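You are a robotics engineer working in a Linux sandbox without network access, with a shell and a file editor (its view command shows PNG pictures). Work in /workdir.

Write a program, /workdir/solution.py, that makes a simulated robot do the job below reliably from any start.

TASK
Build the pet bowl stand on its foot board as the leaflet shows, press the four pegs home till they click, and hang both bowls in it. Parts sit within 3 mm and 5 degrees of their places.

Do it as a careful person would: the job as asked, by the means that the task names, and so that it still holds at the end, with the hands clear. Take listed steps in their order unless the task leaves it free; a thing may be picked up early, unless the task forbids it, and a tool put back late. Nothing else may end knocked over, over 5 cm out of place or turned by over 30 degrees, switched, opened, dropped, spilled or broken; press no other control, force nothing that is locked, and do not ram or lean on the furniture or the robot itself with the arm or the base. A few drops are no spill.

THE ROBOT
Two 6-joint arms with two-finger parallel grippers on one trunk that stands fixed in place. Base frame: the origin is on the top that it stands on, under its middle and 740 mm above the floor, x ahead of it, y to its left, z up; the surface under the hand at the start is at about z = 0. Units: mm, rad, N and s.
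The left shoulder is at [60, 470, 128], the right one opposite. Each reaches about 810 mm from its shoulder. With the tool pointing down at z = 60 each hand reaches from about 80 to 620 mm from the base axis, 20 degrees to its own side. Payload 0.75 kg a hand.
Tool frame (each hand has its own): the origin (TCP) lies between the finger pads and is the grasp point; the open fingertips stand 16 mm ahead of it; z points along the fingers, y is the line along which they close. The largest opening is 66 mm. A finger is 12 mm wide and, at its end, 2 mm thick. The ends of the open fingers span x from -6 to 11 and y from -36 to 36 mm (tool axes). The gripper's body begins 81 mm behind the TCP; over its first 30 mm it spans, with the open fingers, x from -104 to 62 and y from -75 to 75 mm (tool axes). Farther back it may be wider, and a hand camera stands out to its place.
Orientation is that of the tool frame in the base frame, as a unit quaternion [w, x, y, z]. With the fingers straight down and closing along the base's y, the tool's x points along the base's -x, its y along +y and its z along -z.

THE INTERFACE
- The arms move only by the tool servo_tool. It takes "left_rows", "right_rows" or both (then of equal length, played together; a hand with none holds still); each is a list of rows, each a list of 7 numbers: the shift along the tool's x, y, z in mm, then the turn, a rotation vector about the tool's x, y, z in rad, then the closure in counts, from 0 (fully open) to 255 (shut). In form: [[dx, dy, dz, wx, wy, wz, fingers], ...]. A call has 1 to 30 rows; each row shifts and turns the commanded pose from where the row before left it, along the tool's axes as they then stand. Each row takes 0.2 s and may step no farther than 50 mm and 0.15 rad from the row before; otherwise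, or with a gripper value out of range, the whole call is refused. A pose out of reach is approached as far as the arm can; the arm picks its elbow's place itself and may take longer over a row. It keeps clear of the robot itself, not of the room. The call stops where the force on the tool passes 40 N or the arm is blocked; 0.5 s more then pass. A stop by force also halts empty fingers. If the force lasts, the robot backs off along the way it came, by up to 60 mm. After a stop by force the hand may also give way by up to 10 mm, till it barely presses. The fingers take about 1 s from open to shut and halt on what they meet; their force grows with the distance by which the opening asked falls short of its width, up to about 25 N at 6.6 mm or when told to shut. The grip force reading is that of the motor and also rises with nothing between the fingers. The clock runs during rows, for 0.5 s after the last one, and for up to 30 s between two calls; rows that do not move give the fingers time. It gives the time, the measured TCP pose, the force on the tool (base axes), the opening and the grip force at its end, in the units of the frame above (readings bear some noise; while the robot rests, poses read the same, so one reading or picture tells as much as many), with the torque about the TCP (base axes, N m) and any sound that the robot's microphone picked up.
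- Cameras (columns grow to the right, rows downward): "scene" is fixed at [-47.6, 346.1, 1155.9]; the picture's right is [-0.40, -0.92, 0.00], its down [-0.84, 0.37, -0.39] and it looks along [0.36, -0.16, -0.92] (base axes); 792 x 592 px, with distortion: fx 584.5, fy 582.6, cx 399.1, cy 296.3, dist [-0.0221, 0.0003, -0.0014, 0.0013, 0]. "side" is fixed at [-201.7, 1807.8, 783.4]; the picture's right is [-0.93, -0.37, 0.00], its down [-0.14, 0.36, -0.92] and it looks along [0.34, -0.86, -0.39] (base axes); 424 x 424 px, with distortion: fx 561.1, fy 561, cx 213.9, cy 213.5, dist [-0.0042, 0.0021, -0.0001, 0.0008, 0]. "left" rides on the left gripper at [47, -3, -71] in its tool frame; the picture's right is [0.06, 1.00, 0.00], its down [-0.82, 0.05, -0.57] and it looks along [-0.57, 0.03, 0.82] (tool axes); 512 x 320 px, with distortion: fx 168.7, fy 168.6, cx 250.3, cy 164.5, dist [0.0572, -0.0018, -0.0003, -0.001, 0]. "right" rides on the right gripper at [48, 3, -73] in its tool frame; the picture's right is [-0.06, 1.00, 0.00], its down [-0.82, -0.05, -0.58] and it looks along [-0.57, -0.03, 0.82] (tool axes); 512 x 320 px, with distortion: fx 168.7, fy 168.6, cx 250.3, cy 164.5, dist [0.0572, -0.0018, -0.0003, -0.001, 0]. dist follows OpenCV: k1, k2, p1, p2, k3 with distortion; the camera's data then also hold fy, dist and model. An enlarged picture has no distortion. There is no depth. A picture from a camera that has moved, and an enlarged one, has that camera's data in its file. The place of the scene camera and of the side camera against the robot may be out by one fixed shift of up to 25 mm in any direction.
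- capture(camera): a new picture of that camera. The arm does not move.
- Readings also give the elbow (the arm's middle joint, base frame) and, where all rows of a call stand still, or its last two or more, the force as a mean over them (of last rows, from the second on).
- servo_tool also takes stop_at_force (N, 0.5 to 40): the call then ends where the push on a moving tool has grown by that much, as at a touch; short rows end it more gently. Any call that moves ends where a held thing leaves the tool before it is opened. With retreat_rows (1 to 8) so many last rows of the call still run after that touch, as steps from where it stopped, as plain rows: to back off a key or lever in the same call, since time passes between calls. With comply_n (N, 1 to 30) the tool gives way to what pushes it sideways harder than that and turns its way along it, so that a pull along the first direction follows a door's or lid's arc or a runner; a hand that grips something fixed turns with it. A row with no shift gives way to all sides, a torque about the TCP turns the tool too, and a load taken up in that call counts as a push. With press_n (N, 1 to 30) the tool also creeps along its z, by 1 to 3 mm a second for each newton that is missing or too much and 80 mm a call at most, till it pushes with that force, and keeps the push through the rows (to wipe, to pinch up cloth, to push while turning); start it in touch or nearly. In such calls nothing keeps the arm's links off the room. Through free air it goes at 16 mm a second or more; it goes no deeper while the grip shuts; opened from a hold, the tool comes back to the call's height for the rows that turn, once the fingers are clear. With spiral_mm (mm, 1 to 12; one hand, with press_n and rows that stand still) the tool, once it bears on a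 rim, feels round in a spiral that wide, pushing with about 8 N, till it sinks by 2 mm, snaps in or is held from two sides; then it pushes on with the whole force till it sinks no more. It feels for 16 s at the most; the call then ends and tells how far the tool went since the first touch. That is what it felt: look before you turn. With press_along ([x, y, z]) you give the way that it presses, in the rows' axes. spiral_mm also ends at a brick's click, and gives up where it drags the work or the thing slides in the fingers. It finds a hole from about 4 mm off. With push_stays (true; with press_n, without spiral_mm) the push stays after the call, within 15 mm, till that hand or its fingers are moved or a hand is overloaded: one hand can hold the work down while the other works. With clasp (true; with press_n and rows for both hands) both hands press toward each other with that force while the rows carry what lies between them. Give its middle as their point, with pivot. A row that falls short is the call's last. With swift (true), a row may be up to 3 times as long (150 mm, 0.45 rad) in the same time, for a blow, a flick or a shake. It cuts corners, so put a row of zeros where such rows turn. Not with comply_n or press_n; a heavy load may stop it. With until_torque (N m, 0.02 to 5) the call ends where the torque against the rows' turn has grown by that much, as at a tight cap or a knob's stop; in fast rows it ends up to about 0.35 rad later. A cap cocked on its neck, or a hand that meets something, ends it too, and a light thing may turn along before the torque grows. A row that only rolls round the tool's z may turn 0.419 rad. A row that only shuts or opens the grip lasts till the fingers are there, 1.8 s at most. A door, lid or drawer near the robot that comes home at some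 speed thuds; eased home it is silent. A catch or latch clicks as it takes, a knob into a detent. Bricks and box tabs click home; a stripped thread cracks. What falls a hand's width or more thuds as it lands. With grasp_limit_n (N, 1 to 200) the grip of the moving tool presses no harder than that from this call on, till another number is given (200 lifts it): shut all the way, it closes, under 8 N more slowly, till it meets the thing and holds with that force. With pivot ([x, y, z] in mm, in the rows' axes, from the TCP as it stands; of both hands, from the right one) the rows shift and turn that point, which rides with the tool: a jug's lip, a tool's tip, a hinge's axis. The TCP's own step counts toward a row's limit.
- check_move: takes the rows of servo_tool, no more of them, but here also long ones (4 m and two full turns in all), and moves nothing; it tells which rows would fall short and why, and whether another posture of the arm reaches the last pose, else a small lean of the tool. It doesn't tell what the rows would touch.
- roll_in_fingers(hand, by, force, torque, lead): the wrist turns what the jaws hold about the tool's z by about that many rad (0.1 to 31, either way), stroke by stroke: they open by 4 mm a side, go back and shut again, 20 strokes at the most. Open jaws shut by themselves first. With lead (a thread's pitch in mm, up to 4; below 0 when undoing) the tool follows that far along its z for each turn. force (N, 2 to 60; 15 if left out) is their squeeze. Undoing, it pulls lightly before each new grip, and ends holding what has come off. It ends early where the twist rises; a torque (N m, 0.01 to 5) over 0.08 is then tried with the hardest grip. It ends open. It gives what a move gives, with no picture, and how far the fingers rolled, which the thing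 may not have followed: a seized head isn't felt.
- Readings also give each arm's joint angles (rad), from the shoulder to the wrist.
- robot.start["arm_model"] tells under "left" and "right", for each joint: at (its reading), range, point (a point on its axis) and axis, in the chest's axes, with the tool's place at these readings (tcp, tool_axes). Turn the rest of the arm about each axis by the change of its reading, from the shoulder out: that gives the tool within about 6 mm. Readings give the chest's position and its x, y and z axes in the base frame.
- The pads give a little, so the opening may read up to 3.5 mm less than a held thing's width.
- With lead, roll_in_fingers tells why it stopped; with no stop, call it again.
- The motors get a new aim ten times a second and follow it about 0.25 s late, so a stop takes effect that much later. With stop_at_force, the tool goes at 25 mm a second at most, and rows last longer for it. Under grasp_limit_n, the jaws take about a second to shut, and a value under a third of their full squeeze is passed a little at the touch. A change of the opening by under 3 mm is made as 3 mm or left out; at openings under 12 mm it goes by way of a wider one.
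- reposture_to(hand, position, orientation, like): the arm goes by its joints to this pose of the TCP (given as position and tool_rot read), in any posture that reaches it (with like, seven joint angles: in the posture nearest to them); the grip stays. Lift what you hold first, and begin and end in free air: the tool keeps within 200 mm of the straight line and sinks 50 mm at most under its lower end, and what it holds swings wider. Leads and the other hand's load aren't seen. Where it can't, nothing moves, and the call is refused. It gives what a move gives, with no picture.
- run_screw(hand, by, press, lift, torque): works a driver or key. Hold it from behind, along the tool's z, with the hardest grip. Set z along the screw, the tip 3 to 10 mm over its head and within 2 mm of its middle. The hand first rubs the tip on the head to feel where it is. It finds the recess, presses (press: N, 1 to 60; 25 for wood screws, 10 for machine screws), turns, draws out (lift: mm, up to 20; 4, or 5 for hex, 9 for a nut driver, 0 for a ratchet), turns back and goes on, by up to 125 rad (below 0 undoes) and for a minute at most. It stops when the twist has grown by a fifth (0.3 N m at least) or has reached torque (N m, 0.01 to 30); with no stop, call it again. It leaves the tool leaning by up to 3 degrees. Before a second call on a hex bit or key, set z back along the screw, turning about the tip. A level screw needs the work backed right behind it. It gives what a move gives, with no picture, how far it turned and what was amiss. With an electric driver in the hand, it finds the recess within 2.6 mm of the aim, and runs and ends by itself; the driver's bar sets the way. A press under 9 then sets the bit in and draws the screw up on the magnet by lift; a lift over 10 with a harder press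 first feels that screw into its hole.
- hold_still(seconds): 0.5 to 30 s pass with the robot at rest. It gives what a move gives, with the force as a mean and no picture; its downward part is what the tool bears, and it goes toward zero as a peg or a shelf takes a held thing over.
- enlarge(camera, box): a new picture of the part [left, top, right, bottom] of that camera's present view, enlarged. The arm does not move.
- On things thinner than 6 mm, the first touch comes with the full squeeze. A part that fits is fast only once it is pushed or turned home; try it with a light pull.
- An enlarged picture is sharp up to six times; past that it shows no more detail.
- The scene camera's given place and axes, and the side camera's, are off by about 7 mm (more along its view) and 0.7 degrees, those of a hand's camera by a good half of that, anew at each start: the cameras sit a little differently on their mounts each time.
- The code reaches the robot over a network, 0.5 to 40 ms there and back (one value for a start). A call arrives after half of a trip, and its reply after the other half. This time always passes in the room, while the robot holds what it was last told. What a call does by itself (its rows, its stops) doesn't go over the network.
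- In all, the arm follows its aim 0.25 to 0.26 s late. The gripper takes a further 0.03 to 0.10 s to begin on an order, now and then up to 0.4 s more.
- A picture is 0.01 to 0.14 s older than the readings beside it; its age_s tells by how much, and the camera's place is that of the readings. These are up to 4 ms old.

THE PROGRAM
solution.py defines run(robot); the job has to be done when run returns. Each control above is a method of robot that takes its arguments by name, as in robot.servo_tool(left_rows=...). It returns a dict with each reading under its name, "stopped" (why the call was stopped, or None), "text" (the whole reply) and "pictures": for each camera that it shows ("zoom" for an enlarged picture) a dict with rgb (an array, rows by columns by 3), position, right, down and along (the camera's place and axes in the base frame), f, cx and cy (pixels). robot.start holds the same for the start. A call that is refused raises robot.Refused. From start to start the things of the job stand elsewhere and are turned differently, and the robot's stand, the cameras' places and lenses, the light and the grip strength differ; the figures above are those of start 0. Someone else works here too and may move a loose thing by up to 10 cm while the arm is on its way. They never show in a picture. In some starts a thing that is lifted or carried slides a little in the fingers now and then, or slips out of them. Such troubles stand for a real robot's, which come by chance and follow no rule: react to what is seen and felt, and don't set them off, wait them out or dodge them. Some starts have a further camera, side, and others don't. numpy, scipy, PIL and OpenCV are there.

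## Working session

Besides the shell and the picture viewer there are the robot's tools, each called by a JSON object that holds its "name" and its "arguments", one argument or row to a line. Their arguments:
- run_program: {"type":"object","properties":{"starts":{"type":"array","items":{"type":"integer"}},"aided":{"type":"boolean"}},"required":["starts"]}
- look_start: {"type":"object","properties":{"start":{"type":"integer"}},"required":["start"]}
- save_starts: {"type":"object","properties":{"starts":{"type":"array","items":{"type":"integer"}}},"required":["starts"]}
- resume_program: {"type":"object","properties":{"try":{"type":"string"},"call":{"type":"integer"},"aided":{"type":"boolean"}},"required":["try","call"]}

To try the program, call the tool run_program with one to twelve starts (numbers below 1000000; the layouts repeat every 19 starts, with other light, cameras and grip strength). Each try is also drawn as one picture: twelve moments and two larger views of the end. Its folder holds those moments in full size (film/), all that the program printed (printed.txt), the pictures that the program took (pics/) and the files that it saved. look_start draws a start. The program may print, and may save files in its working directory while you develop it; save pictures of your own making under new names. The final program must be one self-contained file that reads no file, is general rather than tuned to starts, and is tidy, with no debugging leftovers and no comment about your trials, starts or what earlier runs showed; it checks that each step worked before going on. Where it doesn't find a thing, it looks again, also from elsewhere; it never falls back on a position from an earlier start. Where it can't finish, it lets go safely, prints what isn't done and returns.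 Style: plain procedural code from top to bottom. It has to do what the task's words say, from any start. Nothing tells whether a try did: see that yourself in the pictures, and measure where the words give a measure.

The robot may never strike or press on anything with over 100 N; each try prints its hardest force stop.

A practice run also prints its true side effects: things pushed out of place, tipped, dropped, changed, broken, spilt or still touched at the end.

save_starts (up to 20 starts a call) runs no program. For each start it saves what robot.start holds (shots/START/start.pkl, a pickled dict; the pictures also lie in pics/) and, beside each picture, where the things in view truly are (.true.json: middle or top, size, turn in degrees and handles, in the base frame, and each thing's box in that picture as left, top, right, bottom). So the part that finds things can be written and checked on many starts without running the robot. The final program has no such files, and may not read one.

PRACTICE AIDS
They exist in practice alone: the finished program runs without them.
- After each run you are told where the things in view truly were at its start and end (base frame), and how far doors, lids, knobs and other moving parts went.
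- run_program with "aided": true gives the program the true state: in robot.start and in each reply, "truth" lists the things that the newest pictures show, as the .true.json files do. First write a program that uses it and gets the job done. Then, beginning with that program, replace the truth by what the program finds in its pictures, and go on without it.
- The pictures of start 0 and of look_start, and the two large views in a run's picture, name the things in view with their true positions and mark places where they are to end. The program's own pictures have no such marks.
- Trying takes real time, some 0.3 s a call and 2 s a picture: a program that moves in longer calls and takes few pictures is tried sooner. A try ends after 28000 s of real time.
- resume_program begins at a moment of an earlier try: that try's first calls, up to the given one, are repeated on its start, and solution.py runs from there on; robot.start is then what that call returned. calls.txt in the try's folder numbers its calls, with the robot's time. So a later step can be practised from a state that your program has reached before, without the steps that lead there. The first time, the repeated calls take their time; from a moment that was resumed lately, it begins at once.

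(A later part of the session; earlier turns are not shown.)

```bash
cd /workdir; cat src/h_move.py src/b_solid.py
```

```text
# ---------------------------------------------------------------- moving joints that stick

STIFFNESS = np.array([43., 265, 227, 10.4, 37, 10.4])
LAG_MEAN = np.array([[0, 0, 2.5, 0], [0, -20, 9, 6], [-2.5, 0, 7.5, 0], [0, 0, 2.5, 0], [0, 0, 3, 0], [0, 0, 2.5, 0]]) * 1e-3
LAG_SPREAD = np.array([[2, 0, 2, 0], [6, 6, 4, 4], [4, 3, 3, 2], [3, 0, 2, 0], [3, 0, 2, 0], [3, 0, 2, 0]]) * 1e-3
LAG_DRIFT = np.array([1, 3, 2.5, 2, 2.5, 1.5]) * 1e-3
RESTING = np.array([-0.5, -0.7, 2.05, 0, 1.6, 0])
PARKED = np.array([-1.75, 0.3, 0.78, 0, 1.7, 0])


def lag_terms(q, ways):
    """A joint trails its command by a sag and, the way it moves, by friction; both grow with the reach."""
    fore = FORE * np.sin(q[1] + q[2])
    reach = np.array([0, (UPPER * np.sin(q[1] + CRANK) + fore) / 400, fore / 300, 0, 0, 0])
    return np.column_stack([np.ones(6), reach, ways, ways * reach])


def lag(hand, q, ways):
    return (lag_terms(q, ways) * arms[hand]['lag']).sum(1)


def learn_lag(hand, aim, ways, travel):
    arm = arms[hand]
    terms, miss = lag_terms(arm['q'], ways), aim - arm['q'] - lag(hand, arm['q'], ways)
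    for j, (h, P) in enumerate(zip(terms, arm['lag cov'])):
        P[0, 0] += LAG_DRIFT[j] ** 2 * min(1.0, 0.03 + travel / 150)
        if ways[j]:
            gain = P @ h / (h @ P @ h + 2e-3 ** 2)
            arm['lag'][j] += gain * np.clip(miss[j], -0.012, 0.012)
            P -= np.outer(gain, h @ P)


def note_reply(reply):
    state['reply'] = reply
    state['clicks'] += any(sound in str(reply.get('heard')) for sound in ('snap', 'click'))
    for hand, arm in arms.items():
        note_joints(hand, read_joints(reply, hand))
        arm['width'] = reply[hand + '_gripper_width']


def play(aims, **options):
    """Commands each hand through its list of joint angles; tells why the call stopped, if it did."""
    poses = {hand: [arms[hand]['aim']] + [fk(hand, q) for q in qs] for hand, qs in aims.items()}
    rows = {hand: [] for hand in aims}
    for i in range(max(map(len, aims.values()))):
        ends = {hand: (P[min(i, len(P) - 1)], P[min(i + 1, len(P) - 1)]) for hand, P in poses.items()}
        n = 1 + int(max(np.max(np.divide(gap(A, B), (49, 8.4))) for A, B in ends.values()))
        for hand, (A, B) in ends.items():
            for k in range(n):
                step = untwist(inv(blend(A, B, k / n)) @ blend(A, B, (k + 1) / n))
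                rows[hand].append([float(v) for v in step] + [arms[hand]['closure']])
    for first in range(0, max(map(len, rows.values())), 30):
        reply = state['robot'].servo_tool(**{hand + '_rows': r[first:first + 30] for hand, r in rows.items()}, **options)
        note_reply(reply)
        if reply['stopped']:
            for hand in aims:
                arms[hand].update(aim=read_pose(reply, hand), adrift=True)
            return reply['stopped']
    for hand, P in poses.items():
        arms[hand]['aim'] = P[-1]
    return None


def reset_command(hand):
    """In free air, makes the arm's commanded pose known again."""
    arm = arms[hand]
    q = arm['q'] + lag(hand, arm['q'], np.zeros(6))
    T = fk(hand, q)
    x, y, z, w = Rotation.from_matrix(T[:3, :3]).as_quat()
    try:
        note_reply(state['robot'].reposture_to(hand=hand, position=T[:3, 3].tolist(), orientation=[float(v) for v in (w, x, y, z)],
                                               like=np.insert(q, 2, 0).tolist()))
        arm.update(aim=T, adrift=False)
    except state['robot'].Refused:
        arm['lag cov'][:, 0, 0] += 0.01 ** 2


def paced(hand, path, pace):
    """Commands for a path of true joint angles, eased in and out, and the way each joint ends up moving."""
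    path = np.array([joints(hand)] + list(path)) - arms[hand]['offsets']
    poses = [fk(hand, q) for q in path]
    along = np.r_[0, np.cumsum([np.max(np.divide(gap(A, B), (46, 7.8))) + 1e-9 for A, B in zip(poses, poses[1:])])]
    n = int(np.ceil(along[-1] / pace + 1.2))
    speed = np.minimum(1, np.minimum((np.arange(n) + 1) / 1.7, (n - np.arange(n)) / 2.7))
    qs = np.column_stack([np.interp(np.r_[0, np.cumsum(speed)] / speed.sum(), along / along[-1], column) for column in path.T])
    ways = np.sign(np.diff(qs, axis=0)) * (np.abs(np.diff(qs, axis=0)) > 3e-4)
    aims = [q + lag(hand, q, way) for q, way in zip(qs[1:], ways)]
    return aims + aims[-1:], ways[-1] * (np.abs(qs[-1] - qs[max(0, n - 3)]) > 0.008)


def follow(paths, pace=1.0, free=True, **options):
    """Moves each hand along its path; only in free air does this teach the lags."""
    plans = {hand: paced(hand, path, pace) for hand, path in paths.items()}
    before = {hand: locate(hand) for hand in paths}
    stopped = play({hand: aims for hand, (aims, _) in plans.items()}, **options)
    for hand, (aims, ways) in plans.items():
        if free and not stopped:
            learn_lag(hand, aims[-1], ways, gap(before[hand], locate(hand))[0])
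    return stopped


def flange_goal(hand, T):
    return inv(things[hand + ' base']['T']) @ T @ inv(things[hand]['T'])


def solve(hand, T, near=None, margin=0.12):
    """True joint angles for a tool pose, well within the limits and away from the singular postures."""
    q = ik(hand, flange_goal(hand, T), near)
    if q is None or (q < Q_MIN + margin).any() or (q > Q_MAX - margin).any() or q[2] < 0.3 + 1.5 * margin or q[4] < 2.5 * margin:
        return None
    return q


def straight(hand, q, A, B, margin=0.12):
    """The joint path that takes the tool in a line from A, where the arm is at q, to B."""
    path, n = [], 1 + int(np.max(np.divide(gap(A, B), (15, 5))))
    for i in range(n):
        last, q = q, solve(hand, blend(A, B, (i + 1) / n), q, margin)
        if q is None or np.abs(q - last).max() > 0.4:
            return None
        path.append(q)
    return path


def slide(hand, T, pace=0.5, **options):
    """Moves the tool in a line to T; tells what went wrong, if anything."""
    path = straight(hand, joints(hand), locate(hand), T, 0.03)
    return follow({hand: path}, pace, **options) if path else 'out of reach'


def shortfall(hand, T, point):
    now = locate(hand)
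    return np.r_[apply(T, point) - apply(now, point), rotvec(T @ inv(now))]


def settle(hand, T, point, within, tries=5):
    """Nudges the joints till a point of the tool is where T puts it, to within (level mm, height mm, tilt and turn in degrees)."""
    arm, boost = arms[hand], np.zeros(6)
    limit = np.r_[within[0], within[0], within[1], np.radians([within[2], within[2], within[3]])]
    for attempt in range(tries + 1):
        miss = shortfall(hand, T, point)
        good = np.abs(miss) < limit
        if good.all() or attempt == tries:
            return good.all()
        J, q = jacobian(hand, joints(hand), point), arm['q']
        step = np.zeros(6)
        if not good[3:].all():
            step = np.linalg.solve(J, miss)
            step[3:] *= np.abs(step[3:]) > 0.5 * limit[3:].min()
        if good[2]:
            miss[2] = 0
        step[:3] = np.linalg.solve(J[:3, :3], miss[:3] - J[:3, 3:] @ step[3:])
        step[:3] *= np.abs(step[:3]) * np.linalg.norm(J[:3, :3] / limit[:3, None], axis=0) > 0.4
        step *= min(1.0, 0.06 / np.abs(step).max(initial=1e-9))
        ways = np.sign(step)
        aim = q + step + lag(hand, q, ways) + ways * np.maximum(boost * ways, 0)
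        if play({hand: [aim, aim]}):
            return False
        moved = (arm['q'] - q) * ways > 0.001
        boost = np.where(moved, 0, ways * (np.maximum(boost * ways, 0) + 0.0015))
        learn_lag(hand, aim, ways * moved, 0)


def set_fingers(hand, width):
    arms[hand]['closure'] = int(np.clip(round((66 - width) / 0.2588), 0, 255))


def grip(hand, width):
    """Opens or shuts the fingers with the arm at rest, and tells the opening they come to."""
    set_fingers(hand, width)
    note_reply(state['robot'].servo_tool(**{hand + '_rows': [[0, 0, 0, 0, 0, 0, arms[hand]['closure']]]}))
    return arms[hand]['width']


# ---------------------------------------------------------------- finding a free way

def load_of(hand):
    return (held(hand), things[held(hand)]['T']) if held(hand) else None


def obstacles(hand, skip=()):
    return walls_of(room_bodies([held(hand), *skip]) + arm_bodies(OTHER[hand]))


def room_at(hand, q, walls, width=None, load=None, enough=40.0):
    """The clearance of an arm at q; its upper arm, which starts at its own pedestal, is left out."""
    return clearance([b for b in arm_bodies(hand, q, width, load) if b[0] is not UPPER_ARM], walls, enough)


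def route(hand, goal, start=None, skip=()):
    """A joint path to the goal that keeps clear of everything: the direct one, or one arched over it."""
    start = joints(hand) if start is None else start
    walls, load = obstacles(hand, skip), load_of(hand)
    width = max(arms[hand]['width'], 0 if load else 66 - 0.2588 * arms[hand]['closure'])
    ends = [room_at(hand, q, walls, width, load) for q in (start, goal)]
    tips = [fk(hand, q)[:3, 3] for q in (start, goal)]
    n = 8 + int(np.abs((goal - start) * [500, 500, 400, 200, 200, 120]).max() / 20)
    s, rng = np.linspace(0, 1, n + 1)[1:, None], np.random.default_rng(1)
    arch = np.minimum(1, np.minimum(s, 1 - s) / 0.3)
    arch = arch * (2 - arch)
    bulges = [np.array([0, -a, -b, 0, 0, 0]) for a, b in ((0, 0), (0.08, 0.05), (0.16, 0.1), (0.3, 0.1), (0.3, -0.15), (0.45, 0.2), (0.6, -0.1))]
    bulges += list(rng.normal([0, -0.35, 0, 0, 0, 0], [0.3, 0.25, 0.3, 0.3, 0.3, 0.3], (40, 6)))
    for wanted in (25, 12):
        for i, bulge in enumerate(bulges):
            share = s if i == 0 else s * s * (3 - 2 * s)
            path = start + share * (goal - start) + arch * bulge
            if (path < Q_MIN + 0.08).any() or (path > Q_MAX - 0.08).any() or path[:, 2].min() < 0.35 or path[:, 4].min() < min(0.25, start[4]):
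                continue
            for q in path[rng.permutation(n)]:
                tip = fk(hand, q)[:3, 3]
                need = min([wanted] + [end - 2 + 0.15 * np.linalg.norm(tip - p) for end, p in zip(ends, tips)])
                if room_at(hand, q, walls, width, load, need + 1) < need:
                    break
            else:
                return list(path)
    return None


def travel(hand, goal, skip=()):
    """Takes an arm through free air to true joint angles; tells what went wrong, if anything."""
    if goal is None:
        return 'out of reach'
    if arms[hand]['adrift'] and room_at(hand, joints(hand), obstacles(hand), None, load_of(hand)) > 15:
        reset_command(hand)
    if np.abs(goal - joints(hand)).max() < 0.02:
        return None
    path = route(hand, goal, skip=skip)
    return follow({hand: path}) if path else 'no free way'


def withdraw(posture, hands=tuple(SIDE)):
    """Takes the arms, together if that is safe, to a posture out of the way."""
    hands = [hand for hand in hands if np.abs(posture - joints(hand)).max() > 0.15]
    paths = {hand: route(hand, posture) for hand in hands if not arms[hand]['adrift']}
    if len(paths) == 2 and all(paths.values()) and all(min(SIDE[h] * -fk(h, q)[1, 3] for q in paths[h]) > 120 for h in SIDE):
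        follow(paths)
    for hand in hands + hands[:1]:
        if np.abs(posture - joints(hand)).max() > 0.15:
            travel(hand, posture)


# ---------------------------------------------------------------- six-sided solids, for clearance and for lines of sight

def solid(low, high, step=12.0):
    """The solid between two level rectangles (x0, x1, y0, y1, z): its planes, skin points and ball."""
    corners = np.array([[[[r[i], r[2 + j], r[4]] for r in (low, high)] for j in (0, 1)] for i in (0, 1)], float)
    centre, planes = corners.mean((0, 1, 2)), []
    for axis, end in np.ndindex(3, 2):
        face = np.take(corners, end, axis)
        n = unit(np.cross(face[1, 1] - face[0, 0], face[1, 0] - face[0, 1]))
        n *= np.sign(n @ (face[0, 0] - centre))
        planes.append(np.r_[n, -n @ face[0, 0]])
    shares = [np.linspace(0, 1, int(np.linalg.norm(np.diff(corners, axis=k), axis=3).mean() / step) + 2) for k in range(3)]
    grid = np.stack(np.meshgrid(*shares), -1).reshape(-1, 3)
    u, v, w = (np.c_[1 - s, s] for s in grid[(grid % 1 == 0).any(1)].T)
    return dict(planes=np.array(planes), skin=np.einsum('ni,nj,nk,ijkd->nd', u, v, w, corners), centre=centre,
                radius=np.linalg.norm(corners - centre, axis=3).max())


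def box(x0, x1, y0, y1, z0, z1, step=12.0):
    return solid((x0, x1, y0, y1, z0), (x0, x1, y0, y1, z1), step)


def walls_of(bodies, grow=0.0):
    """The planes, in the base frame, of a list of (solid, pose)."""
    return np.array([s['planes'] @ inv(T) for s, T in bodies]).reshape(-1, 6, 4) - [0, 0, 0, grow]


def heights(walls, pts):
    return walls[..., :3] @ np.transpose(pts) + walls[..., 3:]


def clearance(bodies, walls, enough=40.0):
    """The least distance from the bodies to the walls, or enough if it is more than that."""
    centres = [apply(T, s['centre']) for s, T in bodies]
    close = heights(walls, centres).max(1) - [s['radius'] for s, _ in bodies] < enough
    return min([enough] + [heights(walls[near], apply(T, s['skin'])).max(1).min()
                           for (s, T), near in zip(bodies, close.T) if near.any()])


def screened(walls, pts, eye):
    """Which points the walls hide from the eye."""
    if walls is None or not len(walls) or not len(pts):
        return np.zeros(len(pts), bool)
    a, b = heights(walls, pts), heights(walls, [eye])
    t = a / np.where(np.abs(a - b) < 1e-9, 1e-9, a - b)
    enter, leave = np.where(a > 0, t, 0).max(1), np.where(b > 0, t, 1).min(1)
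    return ((enter < leave) & ~((a > 0) & (b > 0)).any(1)).any(0)


FINGERS = {s: [solid((a, b, *sorted((s * c, s * d)), z0), (e, f, *sorted((s * g, s * h)), z1), step)
               for a, b, c, d, z0, e, f, g, h, z1, step in ((-10.3, 13.3, 0, 13.4, -10, -0.7, 9.4, 0, 1.5, 16.3, 4.5),
                                                            (-20, 19.5, 2, 25.5, -36, -10.3, 13.3, 0, 13.4, -10, 9),
                                                            (-26, 30.5, 4, 28, -52, -20, 19.5, 2, 25.5, -36, 12),
                                                            (-26, 30.5, 5, 28, -82, -26, 30.5, 4, 28, -52, 14))] for s in (1, -1)}
PALM = [box(-24, 24, -76, 76, -106, -81, 16), box(-106, -30, -24, 24, -140, -88, 18), box(-36, 30, -34, 34, -225, -106, 22)]
HAND_CAMERA = box(22, 66, -13, 13, -94, -66)
UPPER_ARM, FOREARM = box(-75, 30, -42, 42, -20, 330, 45), box(-32, 32, -34, 34, -25, 290, 32)
PEDESTAL = [(box(-58, 58, -58, 58, -128, 35, 999), np.eye(4)), (box(-220, -60, -70, 70, -128, -60, 999), np.eye(4))] + [
    (box(-r, r, -0.42 * r, 0.42 * r, -128, z, 999), turned(EZ, 45 * k)) for r, z in ((104, -115), (72, -43)) for k in range(4)]
BENCH_TOP, NEXT_BENCH = box(-900, 1500, -1500, 1500, -100, 0, 2000), box(60, 1500, -1500, -660, 0, 260, 2000)
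MAST = [box(-54, 54, -54, 54, 0, 45, 2000), box(-45, 40, -40, 40, 45, 125, 2000), solid((-45, 28, -28, 28, 125), (-400, 28, -28, 28, 900), 2000)]


def hand_bodies(T, width):
    """The hand's solids with its tool at T: the eight of the fingers first, its camera last."""
    sides = {s: T @ pose(EY * s * width / 2) for s in FINGERS}
    return [(f, sides[s]) for s in FINGERS for f in FINGERS[s]] + [(s, T) for s in PALM + [HAND_CAMERA]]
```

```bash
cd /workdir; cat src/j_plan.py
```

```text
# ---------------------------------------------------------------- where the parts belong, and how they can be held

def seat_table():
    """The seats in the leaflet's order: pose on the board, depth of the fit, and the points of earlier seats that take the part."""
    seats = []

    def add(kind, x, y, z, yaw, depth, mates):
        seats.append(dict(kind=kind, T=pose((x, y, z)) @ turned(EZ, yaw), depth=depth, mates=[(m, np.r_[p, z]) for m, p in mates]))

    add('board', 0, 0, 0, 0, 0, [])
    for (x, y), yaw in zip(CORNERS, (0, 270, 90, 180)):
        add('leg', x, y, 48.7, yaw, 16.8, [(0, (x - 20, y)), (0, (x + 20, y))])
    for y, yaw, legs in ((-66, 0, (1, 3)), (66, 180, (2, 4))):
        add('long rail', 0, y, 88.2, yaw, 28, zip(legs, [(-134, y), (134, y)]))
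    for x, legs in ((-145, (1, 2)), (145, (3, 4))):
        add('end rail', x, 0, 88.2, 90, 28, zip(legs, [(x, -55), (x, 55)]))
    add('cross rail', 0, 0, 92.2, 90, 20, [(5, (0, -61)), (6, (0, 61))])
    add('top', 0, 0, 109.2, 0, 0, enumerate(CORNERS, 1))
    for x, y in CORNERS:
        add('peg', x, y, 107.2, 0, 30, [(10, (x - 20, y)), (10, (x + 20, y))])
    for x, y in BOWL_HOLES:
        add('bowl', x, y, 98.2, 0, 38, [(10, (x - 20, y)), (10, (x + 20, y))])
    return seats


SEATS = seat_table()
PINCH, FINGERTIP = np.array([4.3, 0, 10]), np.array([4.3, 0, 16.3])
SPINS = [rot(EZ * k * np.pi / 12) for k in range(24)]
ALIKE = {'end rail': HALF_TURNS, 'cross rail': HALF_TURNS, 'top': HALF_TURNS, 'peg': SPINS, 'bowl': SPINS}
PASSED_ON = ('leg', 'long rail', 'end rail', 'cross rail')
LET_GO_ABOVE = {'peg': 10, 'bowl': 26.5}
LEEWAY = {'leg': 2.5, 'long rail': (9, 4), 'end rail': (9, 4), 'cross rail': (9, 4), 'top': 1.6, 'peg': 3, 'bowl': 8}
PUSHES = {'leg': (8, 16), 'long rail': (5, 10), 'end rail': (5, 10), 'cross rail': (5, 10), 'peg': (10, 17, 24, 31), 'bowl': (4,)}


def seat_pose(index, foot=None):
    """Where a part has to go, given where the parts that take it (or just the one under a foot) really are."""
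    seat, board = SEATS[index], locate('board')
    if any(m not in state['seated'] for m, _ in seat['mates']):
        return board @ seat['T']
    meant = np.array([p for _, p in seat['mates']])
    found = np.array([apply(inv(board) @ locate(state['seated'][m]) @ inv(SEATS[m]['T']), p) for m, p in seat['mates']])
    a, b = meant - meant.mean(0), found - found.mean(0)
    yaw = np.arctan2(np.cross(a, b)[:, 2].sum(), (a * b).sum())
    used = slice(None) if foot is None or 'rail' not in seat['kind'] else [np.linalg.norm(meant - apply(seat['T'], foot), axis=1).argmin()]
    return board @ pose(found[used].mean(0), rot(EZ * yaw)) @ pose(-meant[used].mean(0)) @ seat['T']


def pinches(point, inward, across, width, pitches, cost=0.0):
    """Tool poses in a part's frame that pinch a point from one side, at some pitches and either way round."""
    return [dict(T=facing(point, inward, way * across) @ turned(EY, pitch) @ pose(-PINCH), width=width, cost=cost, roll=0.45)
            for way in (1, -1) for pitch in pitches]


def grasp_list(kind):
    """The ways to hold a kind of part. A bowl hangs level only if the outer fingertip reaches its wall under the rim."""
    fan, grasps = (0, -20, 20, -35, 35), []
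    if kind == 'leg':
        for across in (EX, EY):
            grasps += pinches((0, 0, 20), -EZ, across, 30, (0, -20, 20, -35, 35, -50, 50))
            for way in (1, -1):
                grasps += pinches((0, 0, -17), way * np.cross(across, EZ), across, 30, fan)
    elif 'rail' in kind:
        height = SHAPES[kind]['half'][2]
        for x, cost in ((-18, 0), (18, 0), (-60, 0.5), (60, 0.5)) if kind == 'long rail' else ((0, 0), (-28, 0.4), (28, 0.4)):
            for way in (1, -1) if kind == 'long rail' else (1,):
                grasps += pinches((x, 0, way * (14 - height) / 2), -way * EZ, EY, 14, fan, cost)
                grasps += pinches((x, way * 3, 0), -way * EY, EZ, 2 * height, fan, cost)
    elif kind == 'top':
        grasps = pinches((0, 0, 2.5), -EZ, EX, 27.5, (0, -12, 12, -24, 24, -34, 34))
    elif kind == 'peg':
        for pitch in (0, 20, 42, 60, 80, 100, 120):
            grasps += [dict(g, T=g['T'] @ pose(-2.4 * EZ)) for g in pinches((0, 0, 14.5), -EZ, EY, 18, (pitch, -pitch) if pitch else (0,))
                       if g['T'][1, 1] > 0]
    elif kind == 'bowl':
        lean = rot(EY * np.radians(31))
        grasps = [dict(g, roll=0.75) for g in pinches((50.7, 0, 6.1), -lean @ EZ, lean @ EX, 9, (0, -14, 14, -26, 26))]
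    hull = walls_of(HULLS[kind])
    return [g for g in grasps if clearance(hand_bodies(g['T'], 66)[8:], hull) > 6]


GRASPS = {kind: grasp_list(kind) for kind in SHAPES}


# ---------------------------------------------------------------- planning a part's way into its seat

STANDOFF = 65


def backed(T, distance):
    return T @ pose(-EZ * distance)


def raised(T, height):
    return pose(EZ * height) @ T


def tilt_of(T):
    return np.degrees(np.arccos(np.clip(-T[2, 2], -1, 1)))


def strain(q):
    """How awkward a posture is: stretched out, or with the wrist straight, folded or wrung."""
    return (3 * max(0, 0.95 - q[2]) + 2 * max(0, 0.7 - q[4]) + 3 * max(0, q[4] - 1.85)
            + 0.5 * max(0, abs(q[3]) - 0.8) + 0.2 * max(0, abs(q[5]) - 2))


def stances(hand, grasp, poses, lift, fuss):
    """The ways a hand can reach a part at one of these poses, back off and lift it, as (cost, pose's number, postures), best first."""
    found = []
    for i, P in enumerate(poses):
        T = P @ grasp['T']
        q = solve(hand, T) if tilt_of(T) < 53 and abs(T[2, 1]) < grasp['roll'] else None
        others = [] if q is None else [solve(hand, U, q, 0.07) for U in (backed(T, STANDOFF), raised(T, lift))]
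        if others and all(o is not None and np.abs(o - q).max() < 0.8 for o in others):
            cost = grasp['cost'] + fuss * (tilt_of(T) / 45) ** 2 + 2 * T[2, 1] ** 2 + max(map(strain, [q] + others))
            found.append((cost, i, [q] + others))
    return sorted(found, key=lambda f: f[0])


def crowding(hand, grasp, postures, walls):
    """The widest opening for which there is room at the postures, and what the lack of room costs."""
    bodies = [arm_bodies(hand, q, 66) for q in postures]
    body = min(clearance(b[1:2] + b[10:], walls, 22) for b in bodies)
    for extra in (28, 18, 11) if body > 7 else ():
        opening = min(66, grasp['width'] + extra)
        fingers = arm_bodies(hand, postures[0], opening)[2:10]
        tips, sides = clearance(fingers, walls, 8), clearance([(s, raised(T, 5)) for s, T in fingers], walls, 8)
        if tips > 0.3 and sides > min(4, extra / 5):
            return opening, (22 - body) / 20 + (28 - extra) / 30
    return None, np.inf


def best_stance(hand, grasp, poses, lift, fuss, walls):
    """The least costly stance for which there is room: (cost, pose's number, opening), or None."""
    best = None
    for cost, i, postures in stances(hand, grasp, poses, lift, fuss)[:12]:
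        if best is None or cost < best[0]:
            opening, more = crowding(hand, grasp, postures, walls)
            if opening and (best is None or cost + more < best[0]):
                best = cost + more, i, opening
    return best


def meeting(name, giver, held_by, taken_by, walls):
    """The cost of passing a part from one hand to the other, and its pose for that."""
    G = {giver: held_by['T'], OTHER[giver]: taken_by['T']}
    wide = [min(66, g['width'] + 24) for g in (held_by, taken_by)]
    room = min(clearance(hand_bodies(backed(held_by['T'], a), wide[0] if a else held_by['width']),
                         walls_of(hand_bodies(backed(taken_by['T'], b), wide[1])), 18) for a, b in ((0, 0), (0, 30), (5, 0), (30, 0)))
    across, down = G['right'][:3, 2] - G['left'][:3, 2], G['right'][:3, 2] + G['left'][:3, 2]
    if room < 8 or np.linalg.norm(across) < 0.5:
        return np.inf, None
    middle = (G['left'][:3, 3] + G['right'][:3, 3]) / 2
    centred, found = inv(facing(middle, -down + 1e-3 * G['left'][:3, 0], across)), []
    for x, y, z, pitch, roll in itertools.product((270, 350), (0, -70, 70), (220, 290), (0, -30, 25), (0, -20, 20)):
        M = pose((x, y, z)) @ turned(EY, pitch) @ turned(EX, roll) @ centred
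        qs = [(hand, solve(hand, backed(M @ G[hand], d), None, 0.15)) for hand in SIDE for d in (0, STANDOFF)]
        if all(q is not None for _, q in qs) and all(np.abs(qs[k][1] - qs[k + 1][1]).max() < 0.8 for k in (0, 2)):
            found.append((sum(strain(q) for _, q in qs) / 2 + z / 1000 + abs(pitch) / 300 + abs(roll) / 200, M, qs))
    for cost, M, qs in sorted(found, key=lambda f: f[0])[:25]:
        apart = clearance(arm_bodies(*qs[0], 66)[:2], walls_of(arm_bodies(*qs[2], 66)))
        if apart > 30 and clearance(part_bodies(name, M), walls) > 30 and all(room_at(hand, q, walls, 66) > 30 for hand, q in qs):
            return 0.8 + cost + (18 - room) / 15, M
    return np.inf, None


def free_spots(name, walls):
    """Poses in which a part could be put down on the bench, well clear of the rest."""
    rng, shape, spots = np.random.default_rng(len(state['mishaps'])), SHAPES[kind_of(name)], []
    rests = [rest @ pose(R=R) for rest in shape['rests'] for R in shape.get('twins', [np.eye(3)])]
    for x, y, yaw in rng.uniform((130, -380, 0), (540, 600, 360), (3000, 3)):
        M = pose((x, y, 0)) @ turned(EZ, yaw) @ rests[len(spots) % len(rests)]
        if len(spots) < 200 + 40 * len(rests) and clearance(part_bodies(name, M), walls[1:], 30) >= 30:
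            spots.append(M)
    return spots


def alike_turns(kind):
    return [pose(R=R) for R in ALIKE.get(kind, [np.eye(3)])]


def empty_seats(kind):
    return [index for index, seat in enumerate(SEATS) if seat['kind'] == kind and index not in state['seated']]


def loose_parts(*kinds):
    return [name for name in parts(*kinds) if not things[name]['lost'] and name not in state['seated'].values()]


def still_to_come(kind):
    """The solids of the parts that are yet to be built in before those of a kind."""
    first = [seat['kind'] for seat in SEATS].index(kind)
    return [(s, seat_pose(i) @ U) for i in range(first) if i not in state['seated'] for s, U in HULLS[SEATS[i]['kind']]]


def shunned(*key):
    return state['mishaps'].get(key, 0)


def ways_to_pick(name, walls):
    """For each hand and grasp with which a part can be picked up: the cost and the step."""
    found, turns = {}, alike_turns(kind_of(name))
    for hand, (g, grasp) in itertools.product(SIDE, enumerate(GRASPS[kind_of(name)])):
        best = best_stance(hand, grasp, [locate(name) @ S for S in turns], 50, 0.4, walls)
        if best:
            found[hand, g] = best[0] + shunned(name, hand, g) + shunned(name), dict(
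                do='pick', hand=hand, name=name, grasp=dict(grasp, T=turns[best[1]] @ grasp['T']), opening=best[2], blame=(name, hand, g))
    return found


def ways_to_place(kind, grasps, nodes, walls):
    """The same for putting a part of a kind into an empty seat. Awkward seats are favoured, as they only get harder."""
    found, turns = {}, alike_turns(kind)
    for index in empty_seats(kind):
        poses = [raised(seat_pose(index), LET_GO_ABOVE.get(kind, 0)) @ S for S in turns]
        options = {node: best_stance(node[0], grasps[node[1]], poses, SEATS[index]['depth'] + 30, 1.5, walls) for node in nodes}
        options = {node: best for node, best in options.items() if best}
        for node, (cost, i, opening) in options.items():
            cost += shunned(index, node[0]) - 1.5 * min(options.values())[0]
            if node not in found or cost < found[node][0]:
                found[node] = cost, dict(do='place', hand=node[0], seat=index, turn=inv(turns[i]), opening=opening, blame=(index, node[0]))
    return found


def hemmed_in(name):
    """Tells if a part lies so close to the board that the growing stand will put it out of reach."""
    later = walls_of(still_to_come(kind_of(name)), 8)
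    return (clearance(part_bodies(name), later, 200) < 200 and not ways_to_pick(name, np.concatenate([walls_of(room_bodies([name])), later])))


def plan(names, squeeze=0):
    """The first step of the best way to bring one of these like parts into a seat, or None if there is no way.

    A way is a chain of (hand, grasp), linked by passing the part on or by putting it down. A part whose turn has not
    come yet is only put down where it will be easy to get. With squeeze, the hands may come so much closer to things."""
    name, kind = names[0], kind_of(names[0])
    grasps, turns, holder, later = list(GRASPS[kind]), alike_turns(kind), things[name]['parent'], still_to_come(kind)

    def around(skip, more=()):
        walls = walls_of(room_bodies(skip) + list(more), -squeeze)
        walls[0, :, 3] -= 0.8 * squeeze
        return walls

    room = around([name] if holder or len(names) == 1 else [], later)
    nodes, starts = list(itertools.product(SIDE, range(len(grasps)))), {}
    if holder:
        grasps.append(dict(grasps[0], T=inv(things[name]['T']), width=arms[holder]['width'], cost=0))
        starts[holder, len(grasps) - 1] = 0, None
    for other in () if holder else names:
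        for node, option in ways_to_pick(other, around([other])).items():
            starts[node] = min(option, starts.get(node, option), key=lambda o: o[0])
    ends = ways_to_place(kind, grasps, nodes + list(starts) * bool(holder), room)
    spots = functools.cache(lambda: free_spots(name, room))

    @functools.cache
    def on_bench(node):
        found = {}
        for cost, i, postures in stances(node[0], grasps[node[1]], [M @ S for M in spots() for S in turns], 50, 0.4):
            found.setdefault(i // len(turns), (cost, i % len(turns), postures))
        return found

    @functools.cache
    def room_on_bench(node, i):
        return crowding(node[0], grasps[node[1]], on_bench(node)[i][2], room)

    @functools.cache
    def link(a, b):
        options = [(np.inf, None)]
        for S in turns if a[0] != b[0] and kind in PASSED_ON and not later else ():
            taken_by = dict(grasps[b[1]], T=S @ grasps[b[1]]['T'])
            cost, M = meeting(name, a[0], grasps[a[1]], taken_by, room)
            options.append((cost, dict(do='pass', hand=a[0], at=M, grasp=taken_by, blame=(kind, b))))
        shared = sorted(on_bench(a).keys() & on_bench(b).keys(), key=lambda i: on_bench(a)[i][0] + on_bench(b)[i][0])
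        for i in shared[:20]:
            cost = 0.8 + on_bench(a)[i][0] + on_bench(b)[i][0]
            if cost < min(option[0] for option in options) and room_on_bench(a, i)[0]:
                options.append((cost + room_on_bench(a, i)[1] + room_on_bench(b, i)[1], dict(
                    do='put down', hand=a[0], at=spots()[i] @ turns[on_bench(a)[i][1]], opening=room_on_bench(a, i)[0], blame=(kind, b))))
        cost, step = min(options, key=lambda option: option[0])
        return cost + shunned(kind, b) + 0.4 * things[name]['handled'], step

    chains = [(starts[a][0] + ends[a][0], [a]) for a in starts if a in ends and not later]
    chains += [(starts[a][0] + ends[b][0] + 1.0, [a, b]) for a in starts for b in ends if a != b or later]
    best = np.inf, None
    for relay in (False, True):
        if relay:
            chains = [(starts[a][0] + ends[b][0] + grasps[m[1]]['cost'] + 2.0, [a, m, b]) for a in starts for b in ends for m in nodes]
        before = link.cache_info().currsize
        for bound, chain in sorted(chains, key=lambda c: c[0]):
            if bound >= best[0] or link.cache_info().currsize - before > (40 if best[1] else 500):
                break
            cost = starts[chain[0]][0] + ends[chain[-1]][0]
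            for a, b in zip(chain, chain[1:]):
                cost += link(a, b)[0] if cost < best[0] else 0
            if cost < best[0]:
                best = cost, chain
    cost, chain = best
    return chain and dict(starts[chain[0]][1] or (link(*chain[:2]) if len(chain) > 1 else ends[chain[0]])[1], cost=cost, chain=chain)
```

```bash
cd /workdir; cat src/i_map.py; cat tmp/m.py; cat tmp/dev.py; cat tmp/sim.py
```

```text
# ---------------------------------------------------------------- the survey, and getting to know the arms

WOOD = ['top', 'leg', 'long rail', 'end rail', 'cross rail']
AT_REST = (1e3, 1e3, 0.15), (0.1, 0.1, 1e3)


def begin(robot):
    """Sets up the filter from the first readings."""
    for table in (state, things, arms):
        table.clear()
    lenses = {camera: as_view(robot.start['pictures'][camera]) for camera in ('scene', 'left', 'right')}
    state.update(robot=robot, reply=robot.start, cov=np.zeros((0, 0)), lens=lenses, fixtures=[], seated={0: 'board'}, mishaps={}, clicks=0)
    for lens in lenses.values():
        lens['grey'] = bench_colour(lens)
    hang('scene camera', None, lenses['scene']['T'], doubt((14, 14, 18), 0.8))
    for hand in SIDE:
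        q = read_joints(robot.start, hand)
        T, mount = fk(hand, q), inv(fk(hand, q)) @ lenses[hand]['T']
        arms[hand] = dict(q=q, offsets=np.zeros(6), mount=mount, width=robot.start[hand + '_gripper_width'], closure=0, aim=T, adrift=True,
                          lag=LAG_MEAN.copy(), **{'lag cov': np.array([np.diag(s ** 2) for s in LAG_SPREAD])})
        hang(hand + ' base', None, np.eye(4), spread(np.eye(4), (6, 6, 3), (0.15, 0.15, 0.4), pose(SHOULDER[hand])))
        hang(hand + ' arm', hand + ' base', T, np.diag(np.radians([0.01, 0.4, 0.5, 2.2, 2.2, 2.2]) ** 2))
        hang(hand, hand + ' arm', np.eye(4), WOBBLE)
        hang(hand + ' camera', hand, mount, doubt((3.2, 3.2, 5.5), 0.5))
        hang(hand + ' fingers', hand, np.eye(4), doubt(0.01, 0.01))
    note_reply(robot.start)


def bench_picture():
    """The whole bench from the scene camera, put together from enlarged pictures."""
    lens = dict(state['lens']['scene'], T=locate('scene camera'))
    uv = project(lens, BENCH_GRID)
    uv, size = uv[in_picture(lens, uv)], np.array(lens['rgb'].shape[1::-1]) / 2.4
    lo, hi = uv.min(0), np.maximum(uv.max(0), uv.min(0) + size)
    starts = [np.linspace(a, b - s, int(np.ceil((b - a) / (s - 12)))) for a, b, s in zip(lo, hi, size)]
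    boxes = [np.r_[c, c + size] for c in map(np.array, itertools.product(*starts)) if ((uv > c) & (uv < c + size)).all(1).any()]
    tiles = [as_view(state['robot'].enlarge(camera='scene', box=[int(v) for v in b])['pictures']['zoom']) for b in boxes]
    return dict(stitch(tiles), T=lens['T'], frame='scene camera', grey=lens['grey'])


def unexplained(view, skip=()):
    """The pixels of the bench that no known part covers."""
    area = np.zeros(view['rgb'].shape[:2], np.uint8)
    paint(area, view, BENCH_GRID, 1)
    for name in parts():
        if not things[name]['lost'] and kind_of(name) not in skip:
            paint(area, view, hull_points(kind_of(name), locate(name)), 0)
    for body, T in state['fixtures']:
        paint(area, view, apply(T, body['skin']), 0)
    return area


def missing(kind):
    """The names of a kind's parts whose place is not known."""
    names = [f'{kind} {i + 1}' if SHAPES[kind]['count'] > 1 else kind for i in range(SHAPES[kind]['count'])]
    return [name for name in names if name not in things or things[name]['lost']]


def enter(view, kind, T, rest):
    """Enters a part found at T, where it must lie as rest does but for a level shift and turn."""
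    name, camera = missing(kind)[0], locate(view['frame'])
    cov = spread(T, (1, 1, 30), 1e-3, facing(T[:3, 3], T[:3, 3] - camera[:3, 3], EY)) + spread(T, 1e-3, (2, 2, 1))
    hang(name, view['frame'], inv(camera) @ T, cov, kind=kind, lost=False, lead=0.0, handled=0)
    rehang(name, None, 0)
    turn = (T @ inv(rest))[:3, :3]
    level = pose(T[:3, 3] * [1, 1, 0], rot(EZ * np.arctan2(turn[1, 0] - turn[0, 1], turn[0, 0] + turn[1, 1]))) @ rest
    expect(name, None, level, spread(level, *AT_REST) + (kind == 'peg') * doubt(0.3, 2))
    observe(view, name)
    return name


def settle_twin(view, name):
    """Turns a part's frame so that its slots or its notch agree with the pictures so far; tells if it had to."""
    view['T'], shape, walls = locate(view['frame']), SHAPES[kind_of(name)], screens(view, name)
    poses = [locate(name) @ pose(R=R) for R in shape['twins']]
    scores = np.array([edge_support(view, shape, T, walls) if kind_of(name) == 'leg' else notch_support(view, T, walls) for T in poses])
    scores[0] += things[name]['lead']
    turn_frame(name, pose(R=shape['twins'][scores.argmax()]))
    things[name]['lead'] = np.diff(np.sort(scores))[-1]
    return scores.argmax() > 0


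def turn_frame(name, turn):
    at, A = things[name]['at'], adjoint(inv(turn))
    things[name]['T'] = things[name]['T'] @ turn
    state['cov'][at] = A @ state['cov'][at]
    state['cov'][:, at] = state['cov'][:, at] @ A.T


def find_standing_pegs(view):
    """Pegs in their holder show as dark heads over its holes."""
    view['T'] = locate(view['frame'])
    T, ring = locate('holder'), np.array(ring_points(EZ * 20, 6.5, (0, 90)))[:, :3]
    bare = np.median(sample(view['rgb'], project(view, apply(T, [(x, 0, 10) for x in (-80, -44, 0, 44, 80)]))), 0)
    for x, y in HOLDER_HOLES:
        U = pose(apply(T, (x, y, 0)) * [1, 1, 0] + EZ * 25)
        head = np.median(sample(view['rgb'], project(view, apply(U, ring))), 0)
        known = any(gap(locate(name), U)[0] < 10 for name in parts('peg') if not things[name]['lost'])
        if head[1] < 0.65 * bare[1] and missing('peg') and not known:
            enter(view, 'peg', U, pose(EZ * 25))


def gather(view, kinds, level=0.0):
    """Enters the missing parts of these kinds that a picture from above shows lying at a level."""
    kinds = [kind for kind in kinds if missing(kind)]
    if kinds:
        view.update(T=locate(view['frame']), backdrop=None)
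        loose = min(1.0, np.trace(relative(view['frame'], None)[2][3:5, 3:5]) / np.radians(1) ** 2)
        for hit in find_parts(view, kinds, unexplained(view, ['board', 'top'] if level else []), level, loose):
            if missing(hit['kind']):
                name = enter(view, hit['kind'], locate(view['frame']) @ hit['seen'], hit['rest'])
                if 'twins' in SHAPES[hit['kind']]:
                    close = take_picture('scene', corners_of(name, 5))
                    observe(close, name)
                    settle_twin(close, name)


def stand_shape():
    """Once rails hide the board's edges, the stand is known by the wooden parts built in, as one shape."""
    built = [SEATS[index] for index in state['seated'] if SEATS[index]['kind'] in WOOD]
    if len(built) > 4:
        spans = [np.sort(apply(seat['T'], np.outer((-1, 1), SHAPES[seat['kind']]['half'])).round(1), 0) for seat in built]
        return dict(block_shape([span.clip((-999, -999, 12)).T.ravel() for span in spans]), material='pine', half=SHAPES['board']['half'])


def survey(posture=PARKED):
    """With the arms out of the way, checks the stand and the loose parts and looks for those that are missing."""
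    withdraw(posture)
    view = bench_picture()
    for name in parts():
        if name == 'board':
            recheck(view, name, spread(locate(name), (50, 50, 0), (0, 0, 12)), stand_shape())
        elif not things[name]['lost'] and things[name]['parent'] is None and observe(view, name) is False:
            things[name]['lost'] = True
    for kinds in (['board'], ['holder'], WOOD, ['bowl']):
        gather(view, kinds)
    if not missing('holder'):
        find_standing_pegs(view)
    gather(view, ['peg'])
    state['fixtures'] = state['fixtures'] or find_leaflet(view, unexplained(view))
    return view


def viewpoint(hand, target, distance, avoid=()):
    """A posture from which a hand's camera sees a point clear of the fingers, unlike the postures to avoid."""
    rng, walls, best = np.random.default_rng(len(avoid)), obstacles(hand), None
    mount = things[hand + ' camera']['T'][:3, 3]
    for _ in range(300):
        toward = unit(target - SHOULDER[hand])
        T = facing((0, 0, 0), toward * rng.uniform(0, 1.2) - EZ + rng.normal(0, 0.45, 3), rng.normal(size=3))
        T[:3, 3] = target - T[:3, :3] @ (mount + unit([-0.15, 0, 1]) * distance * rng.uniform(0.9, 1.4))
        q = solve(hand, T, margin=0.2)
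        if q is None or abs(q[3]) > 1.6 or T[2, 3] < 130 or T[2, 2] > -0.5:
            continue
        unlike = min([np.linalg.norm((q - other)[3:]) for other in avoid], default=0)
        cost = np.abs(q - joints(hand)).max() + np.linalg.norm(T[:3, 3] - target) / 200 - 2 * min(unlike, 1.3)
        if (best is None or cost < best[0]) and room_at(hand, q, walls, 66, load_of(hand)) > 30:
            best = cost, q
    return None if best is None else best[1]


def calibrate(hand):
    """Learns how a hand's camera sits, from its fingers, and how the arm misreads, from known parts; tells if that worked."""
    postures, good = [], 0
    own = sorted(parts(*WOOD), key=lambda name: np.linalg.norm(locate(name)[:3, 3] - SHOULDER[hand] - [250, 150 * SIDE[hand], 0]))
    for name in ['board', 'board'] + own[:1] + ['board'] * 3:
        q = viewpoint(hand, locate(name)[:3, 3], 260, postures)
        if q is None or travel(hand, q):
            continue
        postures.append(q)
        view = take_picture(hand)
        if np.trace(relative(hand + ' camera', hand)[2][:3, :3]) > 0.5:
            for width in (14, 34):
                shape = finger_shape(grip(hand, width))
                observe(dict(take_picture(hand), open=view['rgb']), hand + ' fingers', shape, 0.75)
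            grip(hand, 66)
        if observe(view, name, least=0.7):
            good += 1
            for other in nearby(hand, 5):
                if other != name:
                    observe(view, other, least=0.7)
        if good == 3:
            break
    withdraw(RESTING, [hand])
    return good >= 2
def main(robot):
    if robot.start['t'] < 1: return job(robot)
    resume(robot, '028'); state['mishaps'].clear(); DEV['cap'] = 2
    build(); withdraw(RESTING)
for n in ('survey','look_for','calibrate','travel','settle_twin','close_in','take','slide','watch','insert','insert_rail','lay_on','pick','pass_on','put_down','place','grip','make_sure','set_aside','centre','astray','enter'): traced(n)
def where(hand=None):
    n=DEV.get('name'); i=DEV.get('seat')
    if n is None or i is None: return ''
    return (str(misfit(n,i)[::3 if 'bowl' in n else 1].round(1).tolist()).replace(',',''),tw(inv(seat_pose(i))@locate(n))[3:])+(('F',state['reply'][hand+'_contact_force']) if hand else ())
_settle,_dip,_bear,_feel,_slide,_lu,_lg,_fo,_ins,_press,_plan=settle,dip,bear_down,feel_in,slide,line_up,let_go,feet_out,inspect,press,plan
def settle(hand,T,point,within,*a):
    n=DEV['n']; m0=shortfall(hand,T,point); r=_settle(hand,T,point,within,*a); m=shortfall(hand,T,point)
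    log('  settle',r,DEV['n']-n,np.r_[m0[:3],np.degrees(m0[3:])],'->',np.r_[m[:3],np.degrees(m[3:])]); return r
def dip(hand,point,d):
    r=_dip(hand,point,d); log('  dip %.1f'%d,r or '',*where(hand)); return r
def bear_down(hand,T,point,f,*a):
    r=_bear(hand,T,point,f,*a); log('  bear',f,r,'short',shortfall(hand,T,point)[:3],'tilt %.0f'%tilt_of(T),'F',state['reply'][hand+'_contact_force']); return r
def feel_in(hand,*a):
    t=state['reply']['t']; r=_feel(hand,*a); log('  feel',*a,r,'%.1f s'%(state['reply']['t']-t),*where(hand)); return r
def slide(hand,*a,**k):
    r=_slide(hand,*a,**k)
    if k.get('free') is False and held(hand): log('  slid',r or '',*where(hand))
    return r
def line_up(hand,*a):
    r=_lu(hand,*a); log('  lined',a[-1][0].round(),'tilt %.0f'%tilt_of(locate(hand)),*where()); return r
def let_go(hand,*a):
    log('  letgo',*where(hand)); return _lg(hand,*a)
def feet_out(hand,*a):
    r=_fo(hand,*a); log('  out',r[0].astype(int),int(r[1]),*where()); return r
def inspect(hand,name,index):
    r=_ins(hand,name,index); log('  inspect',r,*where(),'sd',sd(relative(name,'board')[2])); return r
def press(hand,name,index):
    r=_press(hand,name,index); log('  pressed',r); return r
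class Enough(Exception): pass
_next=next_step
def next_step():
    checkpoint('plan'); kind=kind_due()
    if sum(state['mishaps'].values())>DEV.get('cap',3) or kind==DEV.get('until'): raise Enough
    t=time.process_time(); step=_next()
    if step is None: log('NO PLAN',kind); print('no plan',kind); return
    log('STEP',*[v for k,v in step.items() if k in ('do','hand','name','seat','chain','opening')],'%.1f'%step['cost'],'cpu %.0f'%(time.process_time()-t)); DEV['seat']=step.get('seat'); DEV['name']=held(step['hand'])
    return step
def stepper(k,f):
    def g(step):
        r=f(step)
        if k=='place' and not r: log('SEATED')
        if r and r!='turned otherwise': print(step.get('name') or DEV['name'],k,r[:40])
        return r
    return g
STEPS={k:stepper(k,f) for k,f in {'pick':pick,'pass':pass_on,'put down':put_down,'place':place}.items()}
def resume(robot,*runs):
    import glob
    best=[]
    for f in [f for run in runs for f in glob.glob('/workdir/runs/%s*/ck_*.pkl'%run)]:
        r=pickle.load(open(f,'rb'))[0]['reply']; dt=robot.start['t']-r['t']
        if -0.2<dt<60: best.append((0.02*dt+sum(np.abs(np.subtract(r[h+'_position'],robot.start.get(h+'_position',r[h+'_position']))).max() for h in SIDE),f))
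    print('resume',min(best)); restore(robot,min(best)[1])
exec(open('tmp/meas.py').read())
KIND={'foot board':'board','stand leg':'leg','long rail':'long rail','end rail':'end rail','narrow cross rail':'cross rail','two-hole stand top':'top','steel pet bowl':'bowl','dark peg':'peg'}
class Fake:
    def __init__(s,st): s.start=st
def world(k):
    """belief from the saved start picture by the program's own finder + truth"""
    st=pickle.load(open('shots/%d/start.pkl'%k,'rb')); begin(Fake(st)); state.update(seated={0:'board'},mishaps={})
    tr=json.load(open('shots/%d/pics/000_scene.true.json'%k))['things']
    return st,tr
def fill(k):
    st,tr=world(k); rng=np.random.default_rng(k)
    for t in tr:
        kind=KIND[t['name']]; c=np.array(t['centre'])
        if t['tilt']>45:
            T=pose([c[0],c[1],0])@turned(EZ,t['yaw']-90)@SHAPES[kind]['rests'][0]
            if kind=='leg': T=T@turned(EZ,rng.choice([180,90]))
        else: T=pose(c)@turned(EZ,t['yaw'])
        hang(missing(kind)[0],None,T,doubt(1,1),kind=kind,lost=False,handled=0)
    v=state['lens']['scene']; v['frame']='scene camera'
    from scipy.optimize import least_squares
    C=np.array([t['centre'] for t in tr if 'box' in t and t['name'] in('dark peg','stand leg','end rail','narrow cross rail')]); U=np.array([np.reshape(t['box'],(2,2)).mean(0) for t in tr if 'box' in t and t['name'] in('dark peg','stand leg','end rail','narrow cross rail')])
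    r=least_squares(lambda x:np.r_[(project(dict(v,T=v['T']@twist(x)),C)-U).ravel(),x/[14,14,18,.014,.014,.014]],np.zeros(6),loss='soft_l1',x_scale=[1,1,1,.001,.001,.001])
    v['T']=v['T']@twist(r.x); things['scene camera']['T']=v['T']
    state['fixtures']=find_leaflet(v,unexplained(v))
import os,signal
ONLY=os.environ.get('ONLY','').split(',')
def play_plan(k):
    fill(k); out=[]; t0=time.time(); early=[n for n in loose_parts() if kind_of(n) not in('leg','top') and hemmed_in(n)]
    while len(out)<90:
        h=next((h for h in SIDE if held(h)),None)
        kind=next((s['kind'] for i,s in enumerate(SEATS) if i not in state['seated']),None)
        if kind is None: break
        names=[held(h)] if h else [early.pop()] if early else loose_parts(kind)
        if not names: state['seated'][empty_seats(kind)[0]]='none'; continue
        kind=kind_of(names[0]); seats=empty_seats(kind); s=None; t=time.time()
        if not ONLY[0] or kind[:2] in ONLY:
            for sq in (0,3,6):
                s=plan(names,sq)
                if s: break
            if sq: out.append('SQ%d'%sq)
            if not s: out.append('NONE(%s %s)'%(kind,[locate(n)[:2,3].round().tolist() for n in names]))
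        dt=time.time()-t
        if s is None:
            if not still_to_come(kind): things[names[0]].update(parent=None,T=seat_pose(seats[0])); state['seated'][seats[0]]=names[0]
            else: things[names[0]].update(T=locate(names[0]),parent=None)
            continue
        h=s['hand']; tag='(%.0fs)'%dt if dt>8 else ''
        if s['do']=='pick':
            out.append('|%s%s %s%.0f%s'%(kind[:2],'*'*bool(still_to_come(kind)),h[0].upper(),tilt_of(locate(s['name'])@s['grasp']['T']),tag))
            things[s['name']].update(parent=h,T=inv(s['grasp']['T'])); arms[h]['width']=s['grasp']['width']
        elif s['do']=='pass':
            n=held(h); things[n].update(parent=OTHER[h],T=inv(s['grasp']['T'])); arms[OTHER[h]]['width']=s['grasp']['width']; out.append('pass'+tag); things[n]['handled']+=1
        elif s['do']=='put down':
            things[held(h)]['handled']+=1; things[held(h)].update(parent=None,T=s['at']); out.append('put'+tag)
        else:
            n=held(h); P=seat_pose(s['seat']); out.append('>%s%.0f%s'%(h[0].upper(),tilt_of(P@inv(s['turn'])@inv(things[n]['T'])),tag))
            things[n].update(parent=None,T=P); state['seated'][s['seat']]=n
    print(k,' '.join(out),'%.0fs'%(time.time()-t0),flush=True)
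if __name__=='__main__' and len(sys.argv)>1:
    for k in sys.argv[1:]: play_plan(int(k))
```

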